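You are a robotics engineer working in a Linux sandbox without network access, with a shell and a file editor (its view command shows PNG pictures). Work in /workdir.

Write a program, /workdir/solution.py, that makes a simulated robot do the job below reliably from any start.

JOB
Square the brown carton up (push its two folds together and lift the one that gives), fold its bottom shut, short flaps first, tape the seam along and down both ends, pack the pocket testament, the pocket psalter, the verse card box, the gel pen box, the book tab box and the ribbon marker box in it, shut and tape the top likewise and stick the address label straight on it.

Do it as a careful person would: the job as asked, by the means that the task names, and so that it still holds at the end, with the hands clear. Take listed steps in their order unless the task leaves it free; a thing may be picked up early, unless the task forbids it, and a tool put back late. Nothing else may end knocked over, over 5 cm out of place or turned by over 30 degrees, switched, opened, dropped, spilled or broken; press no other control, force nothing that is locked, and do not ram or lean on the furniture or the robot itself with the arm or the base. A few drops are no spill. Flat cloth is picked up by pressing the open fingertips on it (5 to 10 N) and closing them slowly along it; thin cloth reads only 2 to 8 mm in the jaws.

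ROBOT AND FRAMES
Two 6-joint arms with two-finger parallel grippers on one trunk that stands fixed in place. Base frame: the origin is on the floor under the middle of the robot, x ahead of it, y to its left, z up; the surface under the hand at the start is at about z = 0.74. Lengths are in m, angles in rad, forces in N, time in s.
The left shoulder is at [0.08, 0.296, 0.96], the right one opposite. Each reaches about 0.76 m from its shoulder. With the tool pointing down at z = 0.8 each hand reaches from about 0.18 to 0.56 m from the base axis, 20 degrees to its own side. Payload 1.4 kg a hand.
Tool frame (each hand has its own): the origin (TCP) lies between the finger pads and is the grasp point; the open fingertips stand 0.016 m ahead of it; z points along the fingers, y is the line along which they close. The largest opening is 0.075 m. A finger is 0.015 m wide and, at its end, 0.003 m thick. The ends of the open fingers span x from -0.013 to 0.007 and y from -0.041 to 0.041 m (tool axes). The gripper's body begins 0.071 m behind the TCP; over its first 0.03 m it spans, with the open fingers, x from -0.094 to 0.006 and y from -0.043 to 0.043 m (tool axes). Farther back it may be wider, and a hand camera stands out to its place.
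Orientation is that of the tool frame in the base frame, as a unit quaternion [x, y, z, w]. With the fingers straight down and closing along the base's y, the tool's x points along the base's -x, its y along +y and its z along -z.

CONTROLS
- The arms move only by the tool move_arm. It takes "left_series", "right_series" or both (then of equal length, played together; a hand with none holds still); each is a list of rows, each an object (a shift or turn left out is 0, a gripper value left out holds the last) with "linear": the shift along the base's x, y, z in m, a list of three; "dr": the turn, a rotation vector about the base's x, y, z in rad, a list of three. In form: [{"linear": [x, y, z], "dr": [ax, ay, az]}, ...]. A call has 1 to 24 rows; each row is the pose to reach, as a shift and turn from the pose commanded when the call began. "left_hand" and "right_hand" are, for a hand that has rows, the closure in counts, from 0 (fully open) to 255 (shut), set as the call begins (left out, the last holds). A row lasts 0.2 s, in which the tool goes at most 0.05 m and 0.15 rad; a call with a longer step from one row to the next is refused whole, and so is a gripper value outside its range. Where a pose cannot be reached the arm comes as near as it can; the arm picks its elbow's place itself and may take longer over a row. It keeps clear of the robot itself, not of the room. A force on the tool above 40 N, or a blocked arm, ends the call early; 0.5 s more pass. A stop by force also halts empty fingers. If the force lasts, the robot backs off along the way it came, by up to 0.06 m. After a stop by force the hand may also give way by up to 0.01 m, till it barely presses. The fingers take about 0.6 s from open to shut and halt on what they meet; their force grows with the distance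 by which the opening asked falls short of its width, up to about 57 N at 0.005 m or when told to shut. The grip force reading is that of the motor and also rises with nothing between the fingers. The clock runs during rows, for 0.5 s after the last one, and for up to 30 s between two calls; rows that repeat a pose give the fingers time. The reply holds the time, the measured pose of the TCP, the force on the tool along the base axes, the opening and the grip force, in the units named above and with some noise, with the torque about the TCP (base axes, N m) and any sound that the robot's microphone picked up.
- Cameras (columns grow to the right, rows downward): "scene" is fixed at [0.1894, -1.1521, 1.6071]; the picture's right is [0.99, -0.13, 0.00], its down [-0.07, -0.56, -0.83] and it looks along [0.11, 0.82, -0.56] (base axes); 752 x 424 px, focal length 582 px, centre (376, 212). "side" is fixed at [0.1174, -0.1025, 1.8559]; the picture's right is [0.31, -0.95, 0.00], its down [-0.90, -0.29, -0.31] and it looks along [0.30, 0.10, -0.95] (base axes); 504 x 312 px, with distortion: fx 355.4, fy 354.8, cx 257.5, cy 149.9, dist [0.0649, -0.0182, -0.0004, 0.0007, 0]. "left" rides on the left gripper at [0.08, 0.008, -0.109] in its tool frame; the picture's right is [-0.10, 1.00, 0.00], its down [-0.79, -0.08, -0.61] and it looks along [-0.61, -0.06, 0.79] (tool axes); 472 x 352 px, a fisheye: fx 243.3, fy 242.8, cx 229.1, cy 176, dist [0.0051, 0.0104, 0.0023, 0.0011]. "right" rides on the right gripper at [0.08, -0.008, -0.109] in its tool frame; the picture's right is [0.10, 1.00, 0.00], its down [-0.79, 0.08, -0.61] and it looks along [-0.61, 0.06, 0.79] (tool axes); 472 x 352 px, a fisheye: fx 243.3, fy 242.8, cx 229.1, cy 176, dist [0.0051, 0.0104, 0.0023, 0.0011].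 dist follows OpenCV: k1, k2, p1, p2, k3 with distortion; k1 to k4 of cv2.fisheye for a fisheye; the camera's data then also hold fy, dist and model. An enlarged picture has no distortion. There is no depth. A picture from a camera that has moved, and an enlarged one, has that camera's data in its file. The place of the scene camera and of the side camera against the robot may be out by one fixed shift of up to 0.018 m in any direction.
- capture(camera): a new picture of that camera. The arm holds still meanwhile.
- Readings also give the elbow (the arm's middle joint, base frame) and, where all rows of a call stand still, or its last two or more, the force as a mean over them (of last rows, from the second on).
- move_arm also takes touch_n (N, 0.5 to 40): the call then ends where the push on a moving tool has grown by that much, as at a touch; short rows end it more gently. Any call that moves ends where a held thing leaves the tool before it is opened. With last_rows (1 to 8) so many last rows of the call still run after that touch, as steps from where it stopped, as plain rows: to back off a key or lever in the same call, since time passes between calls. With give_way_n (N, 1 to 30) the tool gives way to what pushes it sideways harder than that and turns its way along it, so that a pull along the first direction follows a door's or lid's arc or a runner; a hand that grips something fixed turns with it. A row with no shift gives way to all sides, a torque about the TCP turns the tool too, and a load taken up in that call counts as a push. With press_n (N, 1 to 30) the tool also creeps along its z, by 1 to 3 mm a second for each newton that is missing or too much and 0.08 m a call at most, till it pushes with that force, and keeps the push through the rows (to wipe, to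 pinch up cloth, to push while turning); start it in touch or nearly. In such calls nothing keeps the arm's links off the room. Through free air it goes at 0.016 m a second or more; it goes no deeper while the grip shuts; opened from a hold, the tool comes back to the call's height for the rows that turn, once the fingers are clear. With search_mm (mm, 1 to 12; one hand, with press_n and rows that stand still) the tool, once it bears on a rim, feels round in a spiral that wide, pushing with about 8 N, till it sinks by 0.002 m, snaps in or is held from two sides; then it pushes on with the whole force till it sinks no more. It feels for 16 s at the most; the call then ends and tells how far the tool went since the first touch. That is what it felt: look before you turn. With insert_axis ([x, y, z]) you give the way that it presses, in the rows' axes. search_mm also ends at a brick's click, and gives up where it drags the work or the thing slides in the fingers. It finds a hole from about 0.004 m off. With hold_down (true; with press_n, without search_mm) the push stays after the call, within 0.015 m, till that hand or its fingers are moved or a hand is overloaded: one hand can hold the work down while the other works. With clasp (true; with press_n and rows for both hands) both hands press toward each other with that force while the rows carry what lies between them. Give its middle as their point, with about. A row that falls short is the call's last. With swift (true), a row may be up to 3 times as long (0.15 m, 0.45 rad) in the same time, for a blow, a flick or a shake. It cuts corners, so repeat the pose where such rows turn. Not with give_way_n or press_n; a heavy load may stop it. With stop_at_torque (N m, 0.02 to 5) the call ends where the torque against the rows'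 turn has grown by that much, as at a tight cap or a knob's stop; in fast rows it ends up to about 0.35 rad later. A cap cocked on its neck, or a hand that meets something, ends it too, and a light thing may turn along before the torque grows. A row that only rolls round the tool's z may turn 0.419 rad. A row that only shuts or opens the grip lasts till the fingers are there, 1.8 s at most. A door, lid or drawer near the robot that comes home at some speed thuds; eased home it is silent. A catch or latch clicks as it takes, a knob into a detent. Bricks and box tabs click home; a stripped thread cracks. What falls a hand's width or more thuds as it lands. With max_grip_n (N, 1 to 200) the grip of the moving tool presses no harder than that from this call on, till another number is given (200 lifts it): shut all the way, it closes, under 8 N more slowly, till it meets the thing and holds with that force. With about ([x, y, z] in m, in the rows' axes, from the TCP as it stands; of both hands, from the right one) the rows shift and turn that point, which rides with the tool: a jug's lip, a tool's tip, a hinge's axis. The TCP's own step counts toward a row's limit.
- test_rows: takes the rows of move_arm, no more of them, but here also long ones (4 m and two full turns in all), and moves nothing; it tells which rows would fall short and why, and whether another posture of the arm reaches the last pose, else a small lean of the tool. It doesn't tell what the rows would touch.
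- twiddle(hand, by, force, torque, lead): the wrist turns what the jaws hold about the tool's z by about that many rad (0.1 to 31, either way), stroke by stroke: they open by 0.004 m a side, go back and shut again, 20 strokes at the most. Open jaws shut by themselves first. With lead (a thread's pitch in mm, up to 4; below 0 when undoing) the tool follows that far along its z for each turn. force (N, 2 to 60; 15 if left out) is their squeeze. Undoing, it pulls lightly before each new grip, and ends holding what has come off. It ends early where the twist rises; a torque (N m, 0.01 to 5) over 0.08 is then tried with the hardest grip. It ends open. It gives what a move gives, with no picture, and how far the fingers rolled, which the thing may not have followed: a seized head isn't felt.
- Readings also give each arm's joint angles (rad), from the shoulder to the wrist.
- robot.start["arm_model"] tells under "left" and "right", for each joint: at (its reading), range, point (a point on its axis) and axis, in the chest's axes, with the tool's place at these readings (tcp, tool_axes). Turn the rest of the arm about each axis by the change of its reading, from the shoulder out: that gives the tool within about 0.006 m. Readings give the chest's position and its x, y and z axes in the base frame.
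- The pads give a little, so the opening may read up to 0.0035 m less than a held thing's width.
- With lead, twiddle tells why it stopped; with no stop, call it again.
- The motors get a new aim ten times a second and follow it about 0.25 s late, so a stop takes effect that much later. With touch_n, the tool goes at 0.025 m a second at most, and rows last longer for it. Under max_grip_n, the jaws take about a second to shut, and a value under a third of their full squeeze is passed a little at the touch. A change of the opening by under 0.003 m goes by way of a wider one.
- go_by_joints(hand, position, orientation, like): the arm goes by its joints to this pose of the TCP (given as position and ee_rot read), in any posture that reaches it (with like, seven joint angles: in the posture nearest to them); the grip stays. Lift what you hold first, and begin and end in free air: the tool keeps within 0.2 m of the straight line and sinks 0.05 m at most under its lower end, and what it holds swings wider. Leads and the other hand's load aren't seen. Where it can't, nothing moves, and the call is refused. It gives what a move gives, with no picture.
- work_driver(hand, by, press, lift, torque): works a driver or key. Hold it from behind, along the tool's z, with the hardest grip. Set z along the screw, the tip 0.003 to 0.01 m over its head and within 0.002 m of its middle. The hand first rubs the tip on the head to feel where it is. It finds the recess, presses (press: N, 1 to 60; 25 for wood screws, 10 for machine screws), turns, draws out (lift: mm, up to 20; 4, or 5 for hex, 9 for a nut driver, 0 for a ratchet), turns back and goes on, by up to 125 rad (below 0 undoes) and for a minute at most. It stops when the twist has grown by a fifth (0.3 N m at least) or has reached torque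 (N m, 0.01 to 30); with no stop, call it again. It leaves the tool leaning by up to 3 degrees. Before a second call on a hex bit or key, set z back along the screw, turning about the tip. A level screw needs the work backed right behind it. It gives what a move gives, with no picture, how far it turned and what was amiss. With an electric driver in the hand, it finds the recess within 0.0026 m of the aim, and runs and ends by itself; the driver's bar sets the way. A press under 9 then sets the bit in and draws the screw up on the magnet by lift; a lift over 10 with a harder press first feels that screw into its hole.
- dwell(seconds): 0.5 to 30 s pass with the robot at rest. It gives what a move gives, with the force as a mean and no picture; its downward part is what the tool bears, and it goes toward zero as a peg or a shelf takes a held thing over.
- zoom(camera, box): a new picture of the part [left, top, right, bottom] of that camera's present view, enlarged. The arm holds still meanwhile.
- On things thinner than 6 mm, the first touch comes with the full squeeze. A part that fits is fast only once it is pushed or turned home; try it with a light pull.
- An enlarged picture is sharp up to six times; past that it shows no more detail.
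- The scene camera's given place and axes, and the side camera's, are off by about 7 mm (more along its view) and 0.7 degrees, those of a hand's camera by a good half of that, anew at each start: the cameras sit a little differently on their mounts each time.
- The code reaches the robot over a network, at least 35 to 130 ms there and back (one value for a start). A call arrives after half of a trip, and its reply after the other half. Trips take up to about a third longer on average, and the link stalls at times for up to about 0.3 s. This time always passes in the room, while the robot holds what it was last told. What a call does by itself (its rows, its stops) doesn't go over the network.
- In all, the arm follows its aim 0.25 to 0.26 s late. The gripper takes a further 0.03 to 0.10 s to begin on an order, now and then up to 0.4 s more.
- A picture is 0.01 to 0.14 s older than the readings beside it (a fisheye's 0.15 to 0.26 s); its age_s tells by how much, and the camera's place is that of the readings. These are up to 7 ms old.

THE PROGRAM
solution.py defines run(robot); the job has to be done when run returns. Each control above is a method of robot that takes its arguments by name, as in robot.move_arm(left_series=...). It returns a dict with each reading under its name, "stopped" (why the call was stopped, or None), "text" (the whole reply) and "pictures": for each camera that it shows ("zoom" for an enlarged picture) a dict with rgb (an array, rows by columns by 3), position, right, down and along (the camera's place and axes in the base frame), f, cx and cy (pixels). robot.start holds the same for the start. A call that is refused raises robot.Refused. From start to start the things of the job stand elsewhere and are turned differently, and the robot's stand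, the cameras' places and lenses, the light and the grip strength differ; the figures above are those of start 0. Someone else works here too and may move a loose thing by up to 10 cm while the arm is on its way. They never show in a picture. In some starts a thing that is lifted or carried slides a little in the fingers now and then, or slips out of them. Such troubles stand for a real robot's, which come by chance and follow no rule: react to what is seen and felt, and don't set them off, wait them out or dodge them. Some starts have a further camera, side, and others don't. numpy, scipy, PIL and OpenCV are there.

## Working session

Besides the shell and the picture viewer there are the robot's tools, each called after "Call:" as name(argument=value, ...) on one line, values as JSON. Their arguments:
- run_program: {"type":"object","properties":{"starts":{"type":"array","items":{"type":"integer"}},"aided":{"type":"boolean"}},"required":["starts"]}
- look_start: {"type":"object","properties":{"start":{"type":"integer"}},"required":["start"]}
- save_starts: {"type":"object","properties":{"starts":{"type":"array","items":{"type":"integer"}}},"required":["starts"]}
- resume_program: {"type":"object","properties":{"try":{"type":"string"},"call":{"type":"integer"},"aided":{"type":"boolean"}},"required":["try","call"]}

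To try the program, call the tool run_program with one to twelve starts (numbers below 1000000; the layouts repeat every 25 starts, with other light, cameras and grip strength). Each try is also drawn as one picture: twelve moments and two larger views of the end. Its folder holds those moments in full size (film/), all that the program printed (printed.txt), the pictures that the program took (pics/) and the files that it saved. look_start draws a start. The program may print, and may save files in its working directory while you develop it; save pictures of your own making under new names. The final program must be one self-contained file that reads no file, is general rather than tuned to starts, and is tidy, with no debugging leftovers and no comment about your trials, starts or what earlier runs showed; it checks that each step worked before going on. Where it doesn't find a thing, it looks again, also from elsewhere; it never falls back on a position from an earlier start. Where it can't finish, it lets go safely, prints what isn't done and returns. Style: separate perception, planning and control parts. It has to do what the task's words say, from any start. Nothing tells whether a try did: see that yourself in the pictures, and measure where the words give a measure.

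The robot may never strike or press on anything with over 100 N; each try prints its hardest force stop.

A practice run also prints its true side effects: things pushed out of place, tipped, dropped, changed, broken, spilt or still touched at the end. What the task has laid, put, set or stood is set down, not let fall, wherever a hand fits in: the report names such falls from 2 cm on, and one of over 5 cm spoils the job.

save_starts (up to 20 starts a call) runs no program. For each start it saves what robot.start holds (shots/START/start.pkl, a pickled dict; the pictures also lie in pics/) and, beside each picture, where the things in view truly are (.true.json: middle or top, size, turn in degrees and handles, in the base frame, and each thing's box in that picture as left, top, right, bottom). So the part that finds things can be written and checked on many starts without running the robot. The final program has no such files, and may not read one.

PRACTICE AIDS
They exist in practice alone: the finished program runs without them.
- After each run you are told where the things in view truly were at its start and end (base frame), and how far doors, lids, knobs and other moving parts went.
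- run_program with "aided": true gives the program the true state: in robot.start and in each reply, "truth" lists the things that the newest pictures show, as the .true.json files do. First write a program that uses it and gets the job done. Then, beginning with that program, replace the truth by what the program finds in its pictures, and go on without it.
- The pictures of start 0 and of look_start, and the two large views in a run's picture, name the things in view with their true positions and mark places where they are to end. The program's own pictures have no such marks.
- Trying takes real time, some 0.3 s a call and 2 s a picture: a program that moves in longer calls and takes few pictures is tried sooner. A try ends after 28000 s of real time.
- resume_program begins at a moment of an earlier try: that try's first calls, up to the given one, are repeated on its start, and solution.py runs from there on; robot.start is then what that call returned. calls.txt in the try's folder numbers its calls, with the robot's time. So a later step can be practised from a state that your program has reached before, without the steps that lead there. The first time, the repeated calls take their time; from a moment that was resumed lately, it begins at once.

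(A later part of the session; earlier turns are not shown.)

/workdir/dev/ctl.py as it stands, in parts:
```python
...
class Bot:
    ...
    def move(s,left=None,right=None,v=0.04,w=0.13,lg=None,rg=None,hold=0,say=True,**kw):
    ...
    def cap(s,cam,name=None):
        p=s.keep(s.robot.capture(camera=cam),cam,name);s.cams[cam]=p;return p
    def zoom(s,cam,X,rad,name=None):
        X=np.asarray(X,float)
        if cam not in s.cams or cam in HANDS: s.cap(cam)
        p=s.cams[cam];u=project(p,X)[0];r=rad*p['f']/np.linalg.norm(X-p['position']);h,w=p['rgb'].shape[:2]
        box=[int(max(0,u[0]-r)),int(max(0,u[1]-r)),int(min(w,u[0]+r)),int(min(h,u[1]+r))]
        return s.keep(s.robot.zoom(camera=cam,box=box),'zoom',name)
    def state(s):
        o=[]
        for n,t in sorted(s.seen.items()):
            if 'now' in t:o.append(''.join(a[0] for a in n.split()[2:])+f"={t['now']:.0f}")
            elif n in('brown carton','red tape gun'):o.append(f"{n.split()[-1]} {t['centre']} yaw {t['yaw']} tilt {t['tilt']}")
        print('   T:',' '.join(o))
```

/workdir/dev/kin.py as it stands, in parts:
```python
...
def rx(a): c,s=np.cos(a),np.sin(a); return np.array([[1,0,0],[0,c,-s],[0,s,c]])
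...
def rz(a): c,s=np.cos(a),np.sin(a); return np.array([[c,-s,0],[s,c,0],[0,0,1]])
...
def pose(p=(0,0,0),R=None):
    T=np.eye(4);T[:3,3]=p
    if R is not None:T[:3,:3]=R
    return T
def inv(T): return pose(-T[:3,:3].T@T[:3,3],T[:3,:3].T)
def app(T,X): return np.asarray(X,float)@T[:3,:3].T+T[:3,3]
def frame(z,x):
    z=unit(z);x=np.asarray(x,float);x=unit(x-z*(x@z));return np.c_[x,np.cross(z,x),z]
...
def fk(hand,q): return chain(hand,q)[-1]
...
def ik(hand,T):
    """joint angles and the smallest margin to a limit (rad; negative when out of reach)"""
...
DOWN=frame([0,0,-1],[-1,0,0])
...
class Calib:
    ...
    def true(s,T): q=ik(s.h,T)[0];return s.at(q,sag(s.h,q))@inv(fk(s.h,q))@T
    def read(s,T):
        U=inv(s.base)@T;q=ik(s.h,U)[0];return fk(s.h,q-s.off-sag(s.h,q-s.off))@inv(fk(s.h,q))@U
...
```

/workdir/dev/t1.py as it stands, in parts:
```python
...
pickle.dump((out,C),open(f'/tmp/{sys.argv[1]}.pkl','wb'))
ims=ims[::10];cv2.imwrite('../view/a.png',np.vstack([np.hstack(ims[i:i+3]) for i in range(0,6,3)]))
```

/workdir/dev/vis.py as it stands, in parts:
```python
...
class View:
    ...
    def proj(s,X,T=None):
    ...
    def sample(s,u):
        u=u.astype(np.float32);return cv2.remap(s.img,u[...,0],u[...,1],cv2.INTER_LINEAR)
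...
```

Call:
run_program(starts=[10], aided=true)

```text
start 10: the program ran to its end; ended at 36 s after 22 calls; force stops 1, the hardest at 42 N; side effects: kit carton is still touched; picture: runs/007_start10/film.png
truly, at the start (base frame, m): brown carton middle [0.387, -0.009, 0.742], turned -100.0 degrees; pocket testament middle [0.304, 0.186, 0.752], turned -78.0 degrees; brown carton inside top [0.343, -0.001, 0.818], turned -100.0 degrees; pocket psalter middle [0.255, 0.299, 0.749], turned 80.0 degrees; verse card box middle [0.423, 0.167, 0.752], turned -91.0 degrees; gel pen box middle [0.547, 0.259, 0.751], turned -179.0 degrees; book tab box middle [0.431, 0.303, 0.75], turned -149.0 degrees; ribbon marker box middle [0.648, 0.311, 0.75], turned -68.0 degrees; address label middle [0.446, -0.493, 0.815], turned -92.0 degrees; brown carton back bottom flap middle [0.274, -0.142, 0.751], turned to 0.0 degrees (shut 90.0, open 0.0); brown carton front bottom flap middle [0.3, 0.006, 0.742], turned to 0.0 degrees (shut 90.0, open 0.0); brown carton left bottom flap middle [0.309, 0.04, 0.748], turned to 0.0 degrees (shut 90.0, open 0.0); brown carton right bottom flap middle [0.272, -0.177, 0.744], turned to -0.0 degrees (shut 90.0, open 0.0); brown carton back wall middle [0.362, -0.157, 0.751], turned to 178.0 degrees (shut 90.0, open 0.0); brown carton left wall middle [0.393, 0.026, 0.748], turned to 2.0 degrees (shut 90.0, open 0.0); brown carton right wall middle [0.356, -0.192, 0.744], turned to 2.0 degrees (shut 90.0, open 0.0)
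truly, at the end (base frame, m): brown carton middle [0.398, 0.036, 0.742], turned -99.0 degrees; pocket testament middle [0.306, 0.213, 0.752], turned -88.0 degrees; brown carton inside top [0.354, 0.043, 0.818], turned -99.0 degrees; pocket psalter middle [0.255, 0.299, 0.749], turned 80.0 degrees; verse card box middle [0.431, 0.192, 0.752], turned -104.0 degrees; gel pen box middle [0.547, 0.259, 0.751], turned -179.0 degrees; book tab box middle [0.431, 0.303, 0.75], turned -149.0 degrees; ribbon marker box middle [0.648, 0.311, 0.75], turned -68.0 degrees; address label middle [0.446, -0.493, 0.815], turned -92.0 degrees; brown carton left wall middle [0.404, 0.074, 0.765], turned to 14.8 degrees (shut 90.0, open 0.0); brown carton left bottom flap middle [0.32, 0.087, 0.764], turned to 0.7 degrees (shut 90.0, open 0.0); brown carton right wall middle [0.37, -0.144, 0.761], turned to 14.8 degrees (shut 90.0, open 0.0); brown carton back wall middle [0.376, -0.107, 0.784], turned to 165.2 degrees (shut 90.0, open 0.0); brown carton left top flap middle [0.488, 0.061, 0.764], turned to 0.8 degrees (shut 90.0, open 0.0); brown carton right bottom flap middle [0.286, -0.131, 0.761], turned to -0.0 degrees (shut 90.0, open 0.0); brown carton back bottom flap middle [0.288, -0.093, 0.784], turned to 0.0 degrees (shut 90.0, open 0.0)
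truly, parts that move: brown carton back bottom flap turns from 90 (shut) to 0 (open) degrees: 0 at the start, 0 to 0 on the way, 0 at the end; brown carton front bottom flap turns from 90 (shut) to 0 (open) degrees: 0 at the start, 0 to 0.2 on the way, 0.2 at the end; brown carton left bottom flap turns from 90 (shut) to 0 (open) degrees: 0 at the start, 0 to 0.7 on the way, 0.7 at the end; brown carton right bottom flap turns from 90 (shut) to 0 (open) degrees: -0 at the start, -0 to -0 on the way, -0 at the end; brown carton back wall turns from 90 (shut) to 0 (open) degrees: 178 at the start, 135.1 to 178 on the way, 165.2 at the end; brown carton left wall turns from 90 (shut) to 0 (open) degrees: 2 at the start, 2 to 44.9 on the way, 14.8 at the end; brown carton right wall turns from 90 (shut) to 0 (open) degrees: 2 at the start, 2 to 44.9 on the way, 14.8 at the end; brown carton left top flap turns from 90 (shut) to 0 (open) degrees: 0 at the start, 0 to 1.2 on the way, 0.8 at the end
t=5.1 l p=[0.4027 0.103  0.7568] e=[-1.   0.2  0.8] er=[-0.3  0.3 -0.4] F=[-5.2  3.9  1.8] w=0.0002
#3 t=5.1 r p=[ 0.326  -0.2699  0.7571] e=[-2.2 -1.8  0.5] er=[-0.4  0.1  0. ] F=[-3.7 -1.1  1.8] w=0.0002
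#4 t=6.5 r p=[ 0.3274 -0.2661  0.7572] e=[-1.4 -1.8  0.8] er=[-0.3 -0.  -0. ] F=[-0.3  0.   1.4] w=0.0002
   T: carton [0.387, -0.009, 0.742] yaw -100.0 tilt 0 bw=178 lbf=0 ltf=0 lw=2 rbf=-0 rtf=-0 rw=2
#6 t=8.9 r p=[ 0.3284 -0.2642  0.7909] e=[-2.1 -9.9 -4.3] er=[-3.1  0.5  0.3] F=[-1.2 -2.  -3.7] w=0.0002
   T: carton [0.388, -0.008, 0.75] yaw -100.0 tilt 4 bw=178 lbf=0 ltf=0 lw=2 rbf=-0 rtf=-0 rw=2
#8 t=11.2 r p=[ 0.3335 -0.2114  0.8547] e=[ -9.  -24.8 -15. ] er=[-8.4  1.2  0.7] F=[ -2.2 -15.5   0.1] w=0.0002
   T: carton [0.392, 0.036, 0.77] yaw -100.0 tilt 14 bw=178 lbf=0 ltf=0 lw=2 rbf=-0 rtf=-0 rw=2
#10 t=13.2 r p=[ 0.3308 -0.1648  0.8741] e=[-24.7 -52.  -15.7] er=[-13.4   4.4  -0. ] F=[ 1.1 -2.5  2.3] w=0.0002
   TEXT ['stops so far: 1, the hardest at 42 N', 'stopped in row 6 (right hand): the force on the tool passed its limit at 42 N (the readings are from after the stop); the commanded pose is now the measured one']
   T: carton [0.393, 0.046, 0.745] yaw -102.0 tilt 2 bw=135 lbf=0 ltf=1 lw=45 rbf=-0 rtf=-0 rw=45
#12 t=15.7 r p=[ 0.3439 -0.1983  0.857 ] e=[5.2 9.4 2.4] er=[ 2.6 -0.9 -0.4] F=[-0.1  0.2  1.7] w=0.0002
   TEXT ['stops so far: 1, the hardest at 42 N']
   T: carton [0.399, 0.042, 0.742] yaw -99.0 tilt 0 bw=165 fbf=0 lbf=1 ltf=1 lw=15 rbf=-0 rw=15
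#14 t=17.9 r p=[ 0.3609 -0.1022  0.8935] e=[ 5.4 10.6  3.8] er=[ 3.4 -1.3 -0.2] F=[-4.8 -0.4  0.4] w=0.0002
   TEXT ['stops so far: 1, the hardest at 42 N']
#15 t=20.1 l p=[0.4137 0.1544 0.7582] e=[ 7.9 39.6  2.1] er=[ 9.9 -3.1 -1.3] F=[-3.5  0.2  2.2] w=0.0002
   TEXT ['stops so far: 1, the hardest at 42 N']
   T: carton [0.398, 0.037, 0.742] yaw -99.0 tilt 0 bbf=-0 bw=165 fbf=0 lbf=1 ltf=1 lw=15 rw=15
#17 t=21.7 r p=[ 0.3697 -0.0396  0.8777] e=[ 3.2 10.7  1.9] er=[ 3.  -0.9 -0.2] F=[-5.  -2.   1.7] w=0.0002
   TEXT ['stops so far: 1, the hardest at 42 N']
   T: carton [0.398, 0.037, 0.742] yaw -99.0 tilt 0 bbf=0 bw=165 fbf=0 ftf=0 lbf=1 ltf=1 lw=15
#19 t=25.0 r p=[ 0.3473 -0.1985  0.8587] e=[8.5 9.2 4. ] er=[ 2.6 -1.3 -0.2] F=[-1.3  0.9  1.5] w=0.0002
   TEXT ['stops so far: 1, the hardest at 42 N']
   T: carton [0.398, 0.036, 0.742] yaw -99.0 tilt 0 bbf=0 bw=165 lbf=1 ltf=1 lw=15 rbf=-0 rw=15
   T: carton [0.398, 0.036, 0.742] yaw -99.0 tilt 0 bbf=0 bw=165 lbf=1 ltf=1 lw=15 rbf=-0 rw=15
```

```bash
cd /workdir; tools/v 3 500
```

```text
(no output)
```

View /workdir/view/a.png

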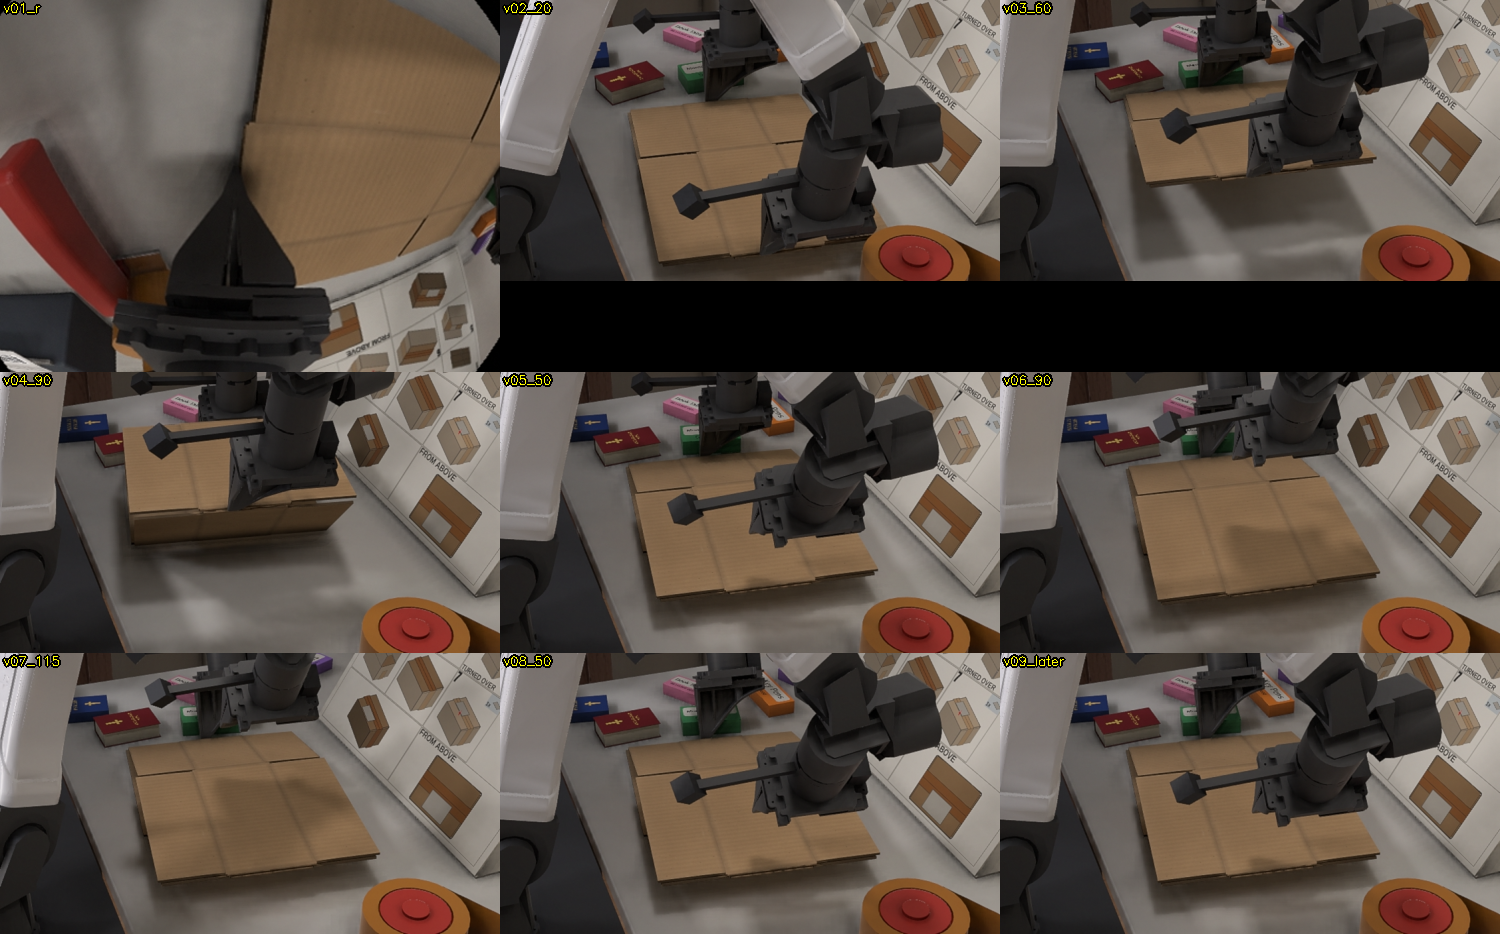

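```bash
cd /workdir/dev
cat > t4.py <<'E'
import pickle,sys
from vis import *
D,Tr=pickle.load(open('../runs/006_start4/data.pkl','rb'));cal={h:Calib(h,x) for h,x in pickle.load(open('cal4.pkl','rb')).items()}
g=Tr['red tape gun'];G=pose([*g['centre'][:2],0.74],rz(np.radians(g['yaw'])));print(app(inv(G),g['handles']))
V=[]
for d in D[1:]:
    v=View(d['pic']);c=cal[d['hand']];v.T=c.true(d['T'])@inv(d['T'])@v.T0@c.mount
    u=v.proj(app(G,[[-.15,-.02,.04],[.15,-.05,.04],[0.03,0,.04]]))
    if (u[:,0]>0).all() and (u[:,0]<472).all() and (u[:,1]>0).all() and (u[:,1]<250).all(): V.append((np.linalg.norm(v.T[:2,3]-G[:2,3]),v))
V.sort(key=lambda a:a[0]);ims=[]
for _,v in V[:4]:
    x,y=np.meshgrid(np.arange(-.17,.17,.0005),np.arange(.09,-.09,-.0005))
    im=v.sample(v.proj(app(G,np.c_[x.ravel(),y.ravel(),np.full(x.size,.053)])).reshape(*x.shape,2)).astype(np.uint8)[:,:,::-1].copy()
    for a in range(-16,17,2):cv2.line(im,(340+a*20,0),(340+a*20,360),(255,255,0) if a else (0,255,0),1);cv2.putText(im,str(a),(340+a*20,10),0,.35,(0,0,0))
    for a in range(-8,9,2):cv2.line(im,(0,180-a*20),(680,180-a*20),(255,255,0) if a else (0,255,0),1);cv2.putText(im,str(a),(0,180-a*20),0,.35,(0,0,0))
    ims.append(im);print(app(inv(G),v.T[:3,3]))
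cv2.imwrite('../view/a.png',np.vstack([np.hstack(ims[:2]),np.hstack(ims[2:4])]))
E
python3 t4.py
```

```text
[[-0.09402394 -0.01710261  0.029     ]]
[-0.19675379  0.11879467  0.44388042]
[-0.26760589  0.01411024  0.26653282]
[-0.08788903  0.28999775  0.4421118 ]
[0.00322979 0.30346603 0.45344549]
```

View /workdir/view/a.png

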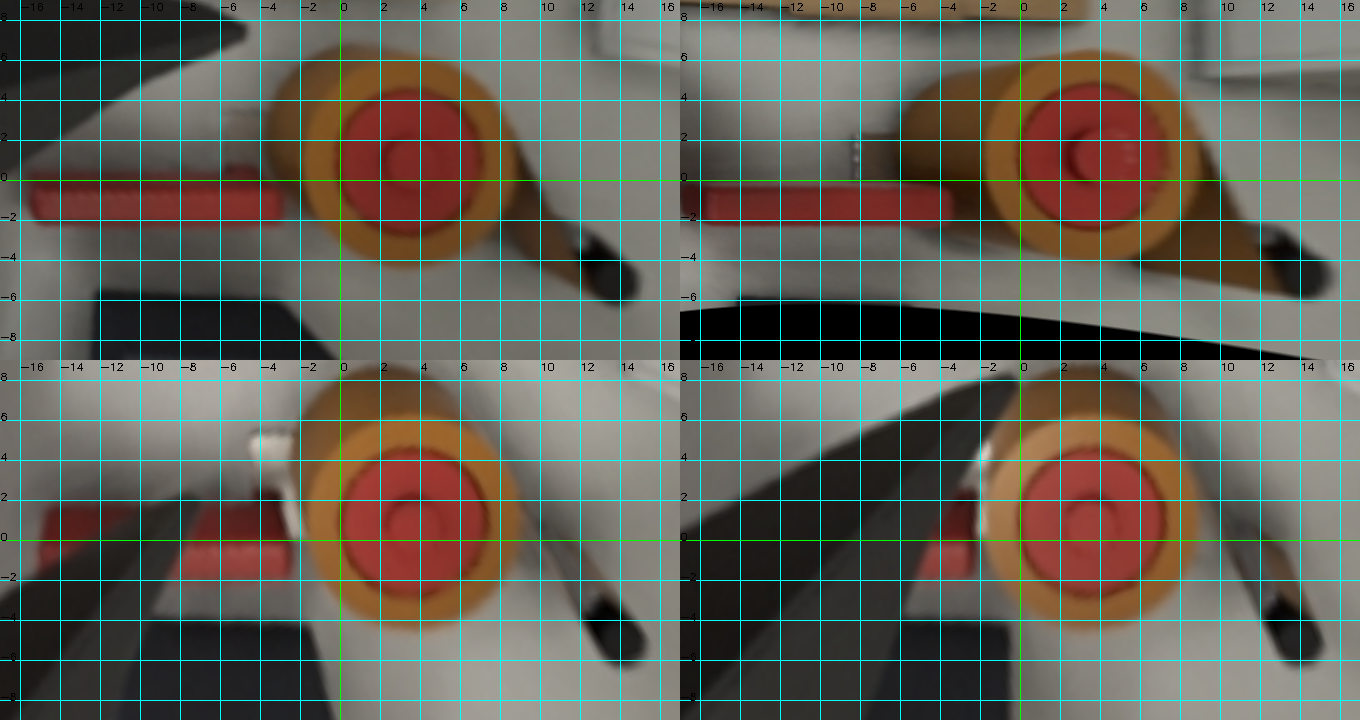

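```bash
cd /workdir/dev
cat > t5.py <<'E'
from kin import *
d=np.radians
def grip(al,gx=-0.22): return pose([gx,0.034,0],frame([np.sin(al),0,-np.cos(al)],[-1,0,0]))
def gun(p,psi,tilt):
    R=rz(psi)@np.c_[[0,0,-1],[1,0,0],[0,-1,0]]@rz(tilt);return pose(p,R)
for al in(0,20,35,45):
  for c in([.32,-.13],[.32,.05],[.40,-.05],[.48,-.13],[.48,.05]):
    o=[]
    for psi in range(-40,101,10):
        m=9;u=rz(d(psi))[:,0]
        for z in(.843,.916):
            for s,dz,t in((.125,-.045,0),(.125,.03,0),(-.125,.02,0),(-.125,-.045,0),(-.125,-.045,30)):
                m=min(m,ik('right',gun(np.r_[c,z+dz]+u*s,d(psi),d(t))@grip(d(al)))[1])
        o.append(f'{m:5.2f}' if m>0 else '  -  ')
    print(al,c,*o)
print(list(range(-40,101,10)))
E
python3 t5.py
```

```text
0 [0.32, -0.13]   -     -     -     -     -     -     -     -     -     -     -     -     -     -     -  
0 [0.32, 0.05]   -     -     -     -     -     -     -     -     -     -     -     -     -     -     -  
0 [0.4, -0.05]   -     -     -     -     -     -     -     -     -     -     -     -     -     -     -  
0 [0.48, -0.13]   -     -     -     -     -     -     -     -     -     -     -     -     -     -     -  
0 [0.48, 0.05]   -     -     -     -     -     -     -     -     -     -     -     -     -     -     -  
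20 [0.32, -0.13]   -     -     -     -     -     -     -     -     -     -     -     -     -     -     -  
20 [0.32, 0.05]   -     -     -     -     -     -     -     -     -     -     -     -     -     -     -  
20 [0.4, -0.05]   -     -     -     -     -     -     -     -     -     -     -     -     -     -     -  
20 [0.48, -0.13]   -     -     -     -     -     -     -     -     -     -     -     -     -     -     -  
20 [0.48, 0.05]   -     -     -     -     -     -     -     -     -     -     -     -     -     -     -  
35 [0.32, -0.13]   -     -     -     -     -     -     -     -     -     -     -     -     -     -     -  
35 [0.32, 0.05]   -     -     -     -     -     -     -     -     -     -     -     -     -     -     -  
35 [0.4, -0.05]   -     -     -     -     -     -     -     -     -     -     -     -     -     -     -  
35 [0.48, -0.13]   -     -     -     -     -     -     -     -     -     -     -     -     -     -     -  
35 [0.48, 0.05]   -     -     -     -     -     -     -     -     -     -     -     -     -     -     -  
45 [0.32, -0.13]   -     -     -     -     -     -     -     -     -     -     -     -     -     -     -  
45 [0.32, 0.05]   -     -     -     -     -     -     -     -     -     -     -     -     -     -     -  
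45 [0.4, -0.05]   -     -     -     -     -     -     -     -     -     -     -     -     -     -     -  
45 [0.48, -0.13]   -     -     -     -     -     -     -     -     -     -     -     -     -     -     -  
45 [0.48, 0.05]   -     -     -     -     -     -     -     -     -     -     -     -     -     -     -  
[-40, -30, -20, -10, 0, 10, 20, 30, 40, 50, 60, 70, 80, 90, 100]
```

```bash
cd /workdir/dev; cat > t5.py <<'E'
from kin import *
np.set_printoptions(precision=2,suppress=True,linewidth=200)
d=np.radians
def grip(al,gx=-0.22): return pose([gx,0.034,0],frame([np.sin(al),0,-np.cos(al)],[-1,0,-1e-3]))
def gun(p,psi,tilt):
    R=rz(psi)@np.c_[[0,0,-1],[1,0,0],[0,-1,0]]@rz(tilt);return pose(p,R)
c=[.4,-.05]
for al in(20,45):
  for psi in (-15,15,45):
    u=rz(d(psi))[:,0]
    for z in(.843,.916):
        o=[]
        for s,dz,t in((.125,.03,0),(-.125,.02,0),(-.125,-.045,30)):
            q,m=ik('right',gun(np.r_[c,z+dz]+u*s,d(psi),d(t))@grip(d(al)));o+=[np.degrees(q).round(),round(m,2)]
        print(al,psi,z,*o)
E
python3 t5.py
```

```text
20 -15 0.843 [  6.  29.  -9.  26. -62. 138.] -0.34 [ 27. -20.  51.  -2. -44. 160.] -0.73 [ 57. -29.  79. -33.  -7. 146.] -0.49
20 -15 0.916 [  6.  30. -27.  43. -62. 138.] -0.34 [ 27. -23.  36.  15. -44. 160.] -0.73 [ 57. -41.  65.  -7.  -7. 146.] -0.49
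20 15 0.843 [ 13.  68. -76. 104. -70.  85.] -0.67 [ 12.  10.  15.  74. -70.  80.] 0.24 [  9. -17.  60.  33. -72.  74.] 0.28
20 15 0.916 [ 13.  61. -76. 110. -70.  85.] -0.98 [ 12.   9.  -1.  91. -70.  80.] -0.05 [  9. -24.  46.  53. -72.  74.] 0.28
20 45 0.843 [ 23.  73. -76. 139. -60.  40.] -1.69 [  9.  47. -32. 134. -50.  25.] -0.8 [ -4.  32.  13. 109. -48. -11.] -0.36
20 45 0.916 [ 23.  67. -76. 145. -60.  40.] -1.94 [  9.  52. -59. 155. -50.  25.] -1.17 [ -4.  26.   4. 123. -48. -11.] -0.61
45 -15 0.843 [  8.  43. -51.  77. -41. 121.] -0.06 [ 31. -14.  25.  43. -29. 146.] -0.49 [ 70. -32.  59.  13.  17. 155.] -0.64
45 -15 0.916 [  8.  49. -76.  96. -41. 121.] -0.32 [ 31. -11.   6.  60. -29. 146.] -0.49 [ 70. -34.  43.  31.  17. 155.] -0.64
45 15 0.843 [ 15.  61. -76. 105. -45.  91.] -0.91 [ 16.   6.   3.  80. -45.  91.] 0.14 [ 17. -39.  58.  40. -44.  92.] 0.45
45 15 0.916 [ 15.  55. -76. 110. -45.  91.] -1.29 [ 16.  10. -19.  98. -45.  91.] -0.17 [ 17. -38.  41.  56. -44.  92.] 0.45
45 45 0.843 [ 25.  65. -76. 120. -42.  62.] -1.66 [ 12.  38. -39. 120. -36.  47.] -0.56 [ -7.  10.  21.  88. -46.  13.] 0.01
45 45 0.916 [ 25.  60. -76. 126. -42.  62.] -2.0 [ 12.  49. -76. 146. -36.  47.] -1.0 [ -7.   7.   7. 104. -46.  13.] -0.28
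```

```bash
cd /workdir/dev; cat >> ctl.py <<'E'
    def jmove(s,left=None,right=None,**kw):
        G={h:T for h,T in(('left',left),('right',right)) if T is not None}
        Q={h:(ik(h,s.cal[h].read(s.cmd[h]))[0],ik(h,s.cal[h].read(T))[0]) for h,T in G.items()}
        n=int(max(np.abs(b-a).max() for a,b in Q.values())/0.08)+1
        return s.move(**{h:[s.cal[h].true(fk(h,a+(b-a)*(k+1)/n)) for k in range(n)] for h,(a,b) in Q.items()},**kw)
    def dwell(s,t): s.r=s.robot.dwell(seconds=t);s.n+=1
d=np.radians
def up(T,z,x=0,y=0): return pose([x,y,z])@T
E
cat > ../solution.py <<'E'
import sys; sys.path.insert(0,'/workdir/dev')
from ctl import *
def grip(al,gx=-0.22): return pose([gx,0.0335,0],frame([np.sin(al),0,-np.cos(al)],[-1,0,-1e-3]))
def gun(p,psi,tilt): return pose(p,rz(psi)@np.c_[[0,0,-1],[1,0,0],[0,-1,0]]@rz(tilt))
def run(robot):
    b=Bot(robot,10)
    G=pose([0.426,-0.351,0.769],rz(0))@pose([0.1415,-0.0505,0])
    g=grip(d(30),-0.2)
    b.move(right=up(G@g,0.08),left=pose([0.3,0.4,1.0],DOWN))
    b.move(right=G@g,rg=80,v=0.02);b.cap('right','pre')
    b.move(rg=255,hold=3);b.cap('right','grip');b.state()
    b.move(right=up(G@g,0.2),v=0.02,hold=3);b.cap('right','lift');b.state()
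    P=lambda x,z,t=30:gun([x,-0.05+(x-.4)*.27,0.753+0.012+z],d(15),d(t))@g
    b.jmove(right=P(.46,0.05),hold=3);b.cap('right','hang');b.state()
    b.move(right=P(.46,0.005),v=.01,hold=3)
    b.move(right=P(.46,-0.01),v=.005,hold=3)
    b.move(right=P(.36,-0.01),v=.008,hold=3);b.zoom('side',[.4,-.05,.8],.1,'rolled');b.state()
    b.move(right=P(.34,0.03),v=.008,hold=3);b.zoom('side',[.4,-.05,.8],.1,'lifted');b.state()
    b.zoom('scene',[.4,-.05,.8],.1,'lifted')
    b.move(right=P(.34,0.03,-15),w=.08,hold=3);b.zoom('side',[.4,-.05,.8],.1,'tilted');b.state()
    b.move(right=P(.30,0.03,-15),v=.008,hold=3);b.zoom('side',[.4,-.05,.8],.1,'pulled');b.state()
E
```

```text
(no output)
```

Call:
run_program(starts=[10], aided=true)

```text
start 10: the program ran to its end; ended at 31 s after 21 calls; force stops 0; side effects: kit gun is still touched; picture: runs/008_start10/film.png
truly, at the start (base frame, m): brown carton middle [0.387, -0.009, 0.742], turned -100.0 degrees; pocket testament middle [0.304, 0.186, 0.752], turned -78.0 degrees; brown carton inside top [0.343, -0.001, 0.818], turned -100.0 degrees; pocket psalter middle [0.255, 0.299, 0.749], turned 80.0 degrees; verse card box middle [0.423, 0.167, 0.752], turned -91.0 degrees; gel pen box middle [0.547, 0.259, 0.751], turned -179.0 degrees; book tab box middle [0.431, 0.303, 0.75], turned -149.0 degrees; ribbon marker box middle [0.648, 0.311, 0.75], turned -68.0 degrees; address label middle [0.446, -0.493, 0.815], turned -92.0 degrees; brown carton back bottom flap middle [0.274, -0.142, 0.751], turned to 0.0 degrees (shut 90.0, open 0.0); brown carton front bottom flap middle [0.3, 0.006, 0.742], turned to 0.0 degrees (shut 90.0, open 0.0); brown carton left bottom flap middle [0.309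, 0.04, 0.748], turned to 0.0 degrees (shut 90.0, open 0.0); brown carton right bottom flap middle [0.272, -0.177, 0.744], turned to -0.0 degrees (shut 90.0, open 0.0); brown carton back wall middle [0.362, -0.157, 0.751], turned to 178.0 degrees (shut 90.0, open 0.0); brown carton left wall middle [0.393, 0.026, 0.748], turned to 2.0 degrees (shut 90.0, open 0.0); brown carton right wall middle [0.356, -0.192, 0.744], turned to 2.0 degrees (shut 90.0, open 0.0)
truly, at the end (base frame, m): brown carton middle [0.387, -0.009, 0.742], turned -100.0 degrees; pocket testament middle [0.304, 0.186, 0.752], turned -78.0 degrees; brown carton inside top [0.343, -0.001, 0.818], turned -100.0 degrees; pocket psalter middle [0.255, 0.299, 0.749], turned 80.0 degrees; verse card box middle [0.423, 0.167, 0.752], turned -91.0 degrees; gel pen box middle [0.547, 0.259, 0.751], turned -179.0 degrees; book tab box middle [0.431, 0.303, 0.75], turned -149.0 degrees; ribbon marker box middle [0.648, 0.311, 0.75], turned -68.0 degrees; address label middle [0.446, -0.493, 0.815], turned -92.0 degrees; red tape gun middle [0.383, -0.059, 0.912], turned -156.0 degrees; brown carton left wall middle [0.393, 0.026, 0.748], turned to 2.0 degrees (shut 90.0, open 0.0); brown carton back wall middle [0.362, -0.157, 0.751], turned to 178.0 degrees (shut 90.0, open 0.0); brown carton front top flap middle [0.475, -0.024, 0.742], turned to 0.0 degrees (shut 90.0, open 0.0); brown carton front bottom flap middle [0.3, 0.006, 0.742], turned to 0.0 degrees (shut 90.0, open 0.0); brown carton left top flap middle [0.477, 0.011, 0.748], turned to 0.3 degrees (shut 90.0, open 0.0); brown carton left bottom flap middle [0.309, 0.04, 0.748], turned to 0.0 degrees (shut 90.0, open 0.0)
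truly, parts that move: brown carton back bottom flap turns from 90 (shut) to 0 (open) degrees: 0 at the start, 0 to 0 on the way, 0 at the end; brown carton front bottom flap turns from 90 (shut) to 0 (open) degrees: 0 at the start, 0 to 0 on the way, 0 at the end; brown carton left bottom flap turns from 90 (shut) to 0 (open) degrees: 0 at the start, 0 to 0 on the way, 0 at the end; brown carton right bottom flap turns from 90 (shut) to 0 (open) degrees: -0 at the start, -0 to -0 on the way, -0 at the end; brown carton back wall turns from 90 (shut) to 0 (open) degrees: 178 at the start, 178 to 178 on the way, 178 at the end; brown carton left wall turns from 90 (shut) to 0 (open) degrees: 2 at the start, 2 to 2 on the way, 2 at the end; brown carton right wall turns from 90 (shut) to 0 (open) degrees: 2 at the start, 2 to 2 on the way, 2 at the end; brown carton right top flap turns from 90 (shut) to 0 (open) degrees: -0 at the start, -0 to -0 on the way, -0 at the end
#1 t=2.4 l p=[0.2988 0.3985 0.9992] e=[-1.2 -1.5 -0.8] er=[-0.3  0.1  0.3] F=[-3.  -0.8 -2. ] w=0.0752
#1 t=2.4 r p=[ 0.3654 -0.3684  0.8481] e=[-2.1 -0.4 -0.9] er=[-0.2  0.5 -0.4] F=[-4.7  2.  -0.5] w=0.0751
#2 t=3.7 r p=[ 0.3676 -0.3682  0.768 ] e=[ 0.1 -0.2 -1. ] er=[ 0.  0. -0.] F=[-0.4  0.8  2.7] w=0.051
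#4 t=5.4 r p=[ 0.3678 -0.3673  0.7682] e=[ 0.3  0.7 -0.8] er=[ 0.  0. -0.] F=[-0.1 -1.   0.4] w=0.0219
   T: carton [0.387, -0.009, 0.742] yaw -100.0 tilt 0 btf=0 bw=178 rbf=-0 rtf=-0 rw=2 gun [0.426, -0.352, 0.769] yaw 1.0 tilt 0
#6 t=8.8 r p=[ 0.356  -0.3662  0.962 ] e=[-11.5   1.8  -7. ] er=[0.  2.8 0.2] F=[ 0.4 -1.1 -6.5] w=0.0219
   T: carton [0.387, -0.009, 0.742] yaw -100.0 tilt 0 btf=0 bw=178 rbf=-0 rtf=-0 rw=2 gun [0.412, -0.35, 0.96] yaw 1.0 tilt 3
#9 t=15.0 r p=[ 0.3911 -0.0572  0.9928] e=[ -0.2  -5.  -12.2] er=[-3.5  2.2 -1.6] F=[-3.9  0.1 -3.9] w=0.0219
   T: carton [0.387, -0.009, 0.742] yaw -100.0 tilt 0 btf=0 bw=178 fbf=0 ftf=0 ltf=0 lw=2 gun [0.431, -0.05, 0.951] yaw 9.0 tilt 87
#11 t=17.3 r p=[ 0.3922 -0.0551  0.9521] e=[ 0.8 -2.9 -7.9] er=[-2.6  1.2 -1.3] F=[-0.6 -1.5  0.9] w=0.0219
#12 t=19.2 r p=[ 0.3925 -0.0525  0.9473] e=[ 1.1 -0.3  2.3] er=[-0.2 -1.1 -0.1] F=[-0.9 -0.8  4.3] w=0.0219
#13 t=23.0 r p=[ 0.2941 -0.0779  0.946 ] e=[2.7 1.3 1.1] er=[ 0.8 -3.2  0.8] F=[4.5 0.7 0.6] w=0.0219
   T: carton [0.387, -0.009, 0.742] yaw -100.0 tilt 0 bbf=0 bw=178 fbf=0 lbf=0 rbf=-0 rw=2 gun [0.337, -0.065, 0.91] yaw 17.0 tilt 90
#15 t=25.4 r p=[ 0.2714 -0.0863  0.974 ] e=[ -0.   -1.7 -11. ] er=[-2.3  2.  -1. ] F=[ 0.2  0.1 -6.3] w=0.0219
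   T: carton [0.387, -0.009, 0.742] yaw -100.0 tilt 0 bbf=0 bw=178 fbf=0 lbf=0 rbf=-0 rw=2 gun [0.311, -0.077, 0.932] yaw 12.0 tilt 88
#18 t=28.8 r p=[ 0.4222 -0.0474  0.9708] e=[ 0.9 -3.  -8.7] er=[-2.4 -0.6  0.6] F=[-8.3 -0.4 -3.3] w=0.0219
   T: carton [0.387, -0.009, 0.742] yaw -100.0 tilt 0 btf=0 bw=178 ftf=0 lbf=0 ltf=0 lw=2 gun [0.425, -0.049, 0.913] yaw -155.0 tilt 88
#20 t=31.2 r p=[ 0.3808 -0.0578  0.9701] e=[-0.5 -2.6 -9.4] er=[-2.5 -0.1  0.7] F=[ 6.4  0.5 -5.4] w=0.0219
   T: carton [0.387, -0.009, 0.742] yaw -100.0 tilt 0 bw=178 fbf=0 ftf=0 lbf=0 ltf=0 lw=2 gun [0.383, -0.059, 0.912] yaw -156.0 tilt 88
```

```bash
cd /workdir; tools/v 3 500
```

```text
(no output)
```

View /workdir/view/a.png

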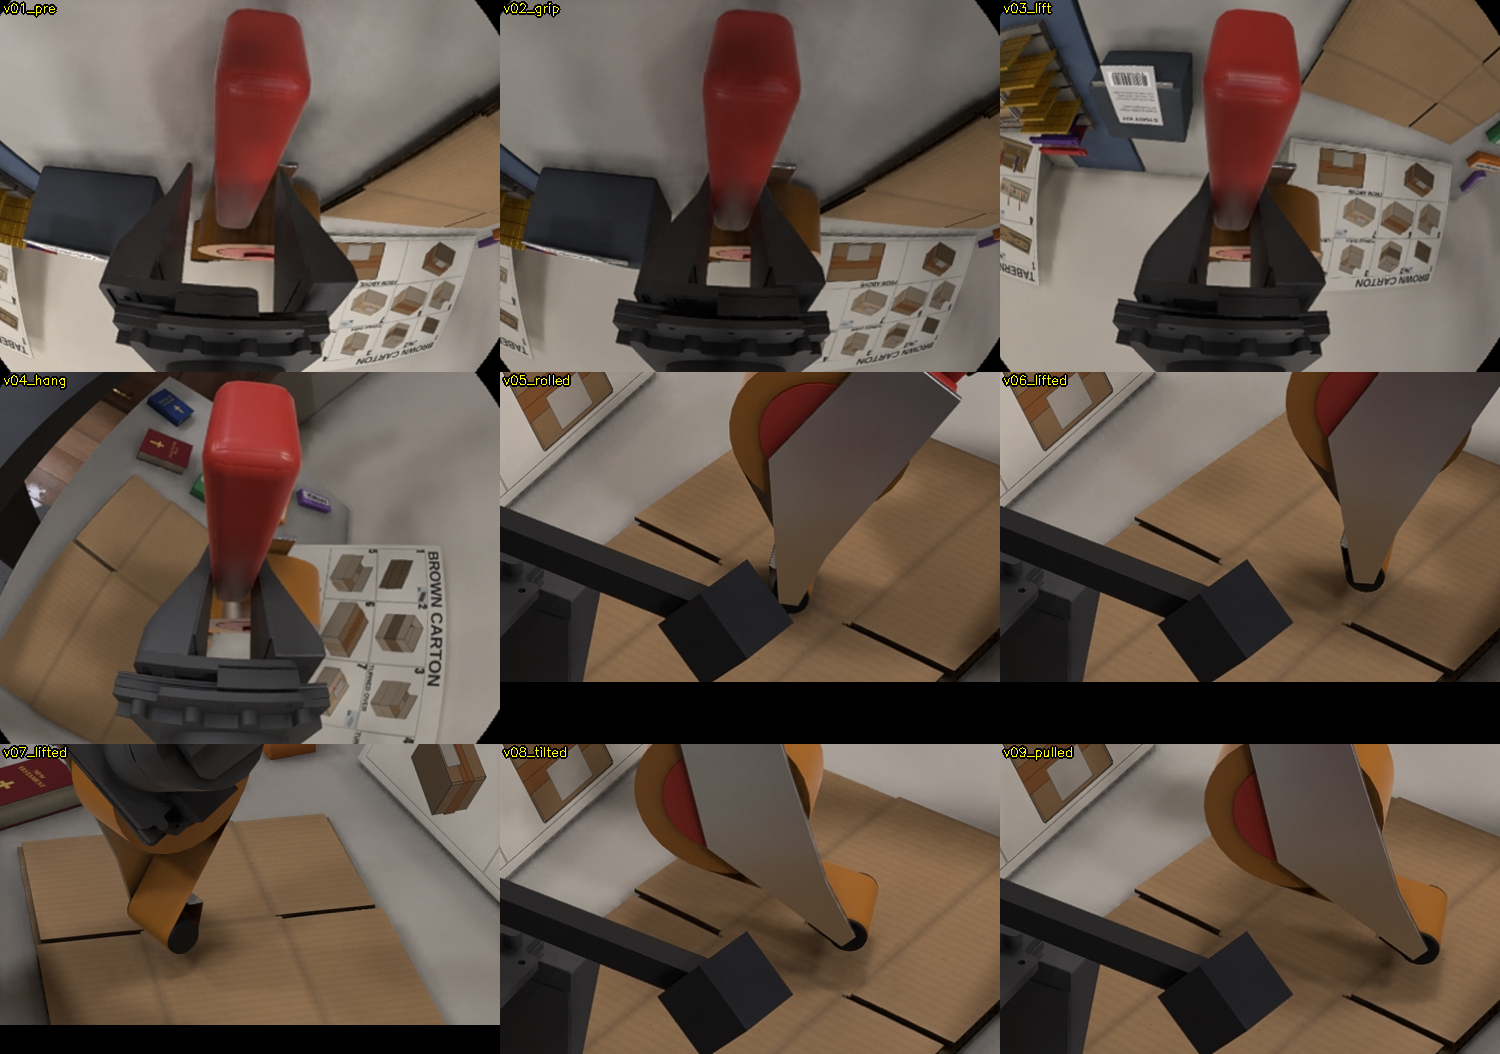

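```bash
cd /workdir/dev
cat > ../solution.py <<'E'
import sys; sys.path.insert(0,'/workdir/dev')
from ctl import *
def run(robot):
    b=Bot(robot,10)
    c=b.truth['brown carton']
    C=pose([*c['centre'][:2],0.74],rz(np.radians(c['yaw']+90)))
    def tip(x,y,z,R=DOWN): return C@pose([x,y,z],R)@pose([0.003,0,-0.016])
    def look(n):
        b.zoom('scene',app(C,[0,-0.05,0.08]),0.17,n);b.state()
    RL=rx(d(-30))@DOWN
    b.move(left=tip(0,0.125,0.06,RL),right=tip(0,-0.28,0.08),lg=255,rg=255,say=False)
    b.move(left=tip(0,0.122,0.001,RL),right=tip(0,-0.275,0.003),v=0.02,say=False)
    b.move(left=tip(0,0.112,-0.001,RL),right=tip(0,-0.264,0.003),v=0.004,hold=2)
    for s in (0.006,0.012,0.018,0.024):
        b.move(left=tip(0,0.112-s*.8,-0.002,RL),right=tip(0,-0.264+s,0.003+s),v=0.004,hold=2);b.cap('right');b.state()
    def arc(a,pre=0.006):
        R=rx(d(min(a,60)*0.6))@DOWN;a=d(a)
        p=np.array([0,-0.11-0.15*np.cos(a),0.003+0.15*np.sin(a)])
        p=p+R[:,2]*min(0.008+a*0.02,0.02)-R[:,1]*(0.006-pre)
        return tip(*p,R)
    b.move(right=arc(40),left=tip(0,0.108,-0.001,RL),v=0.01,hold=2);look('40')
    b.move(right=[arc(a) for a in np.arange(45,91,5)],hold=2);look('90')
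    b.move(right=[arc(a) for a in np.arange(85,39,-5)]);look('40')
    b.dwell(10);look('later')
E
```

```text
(no output)
```

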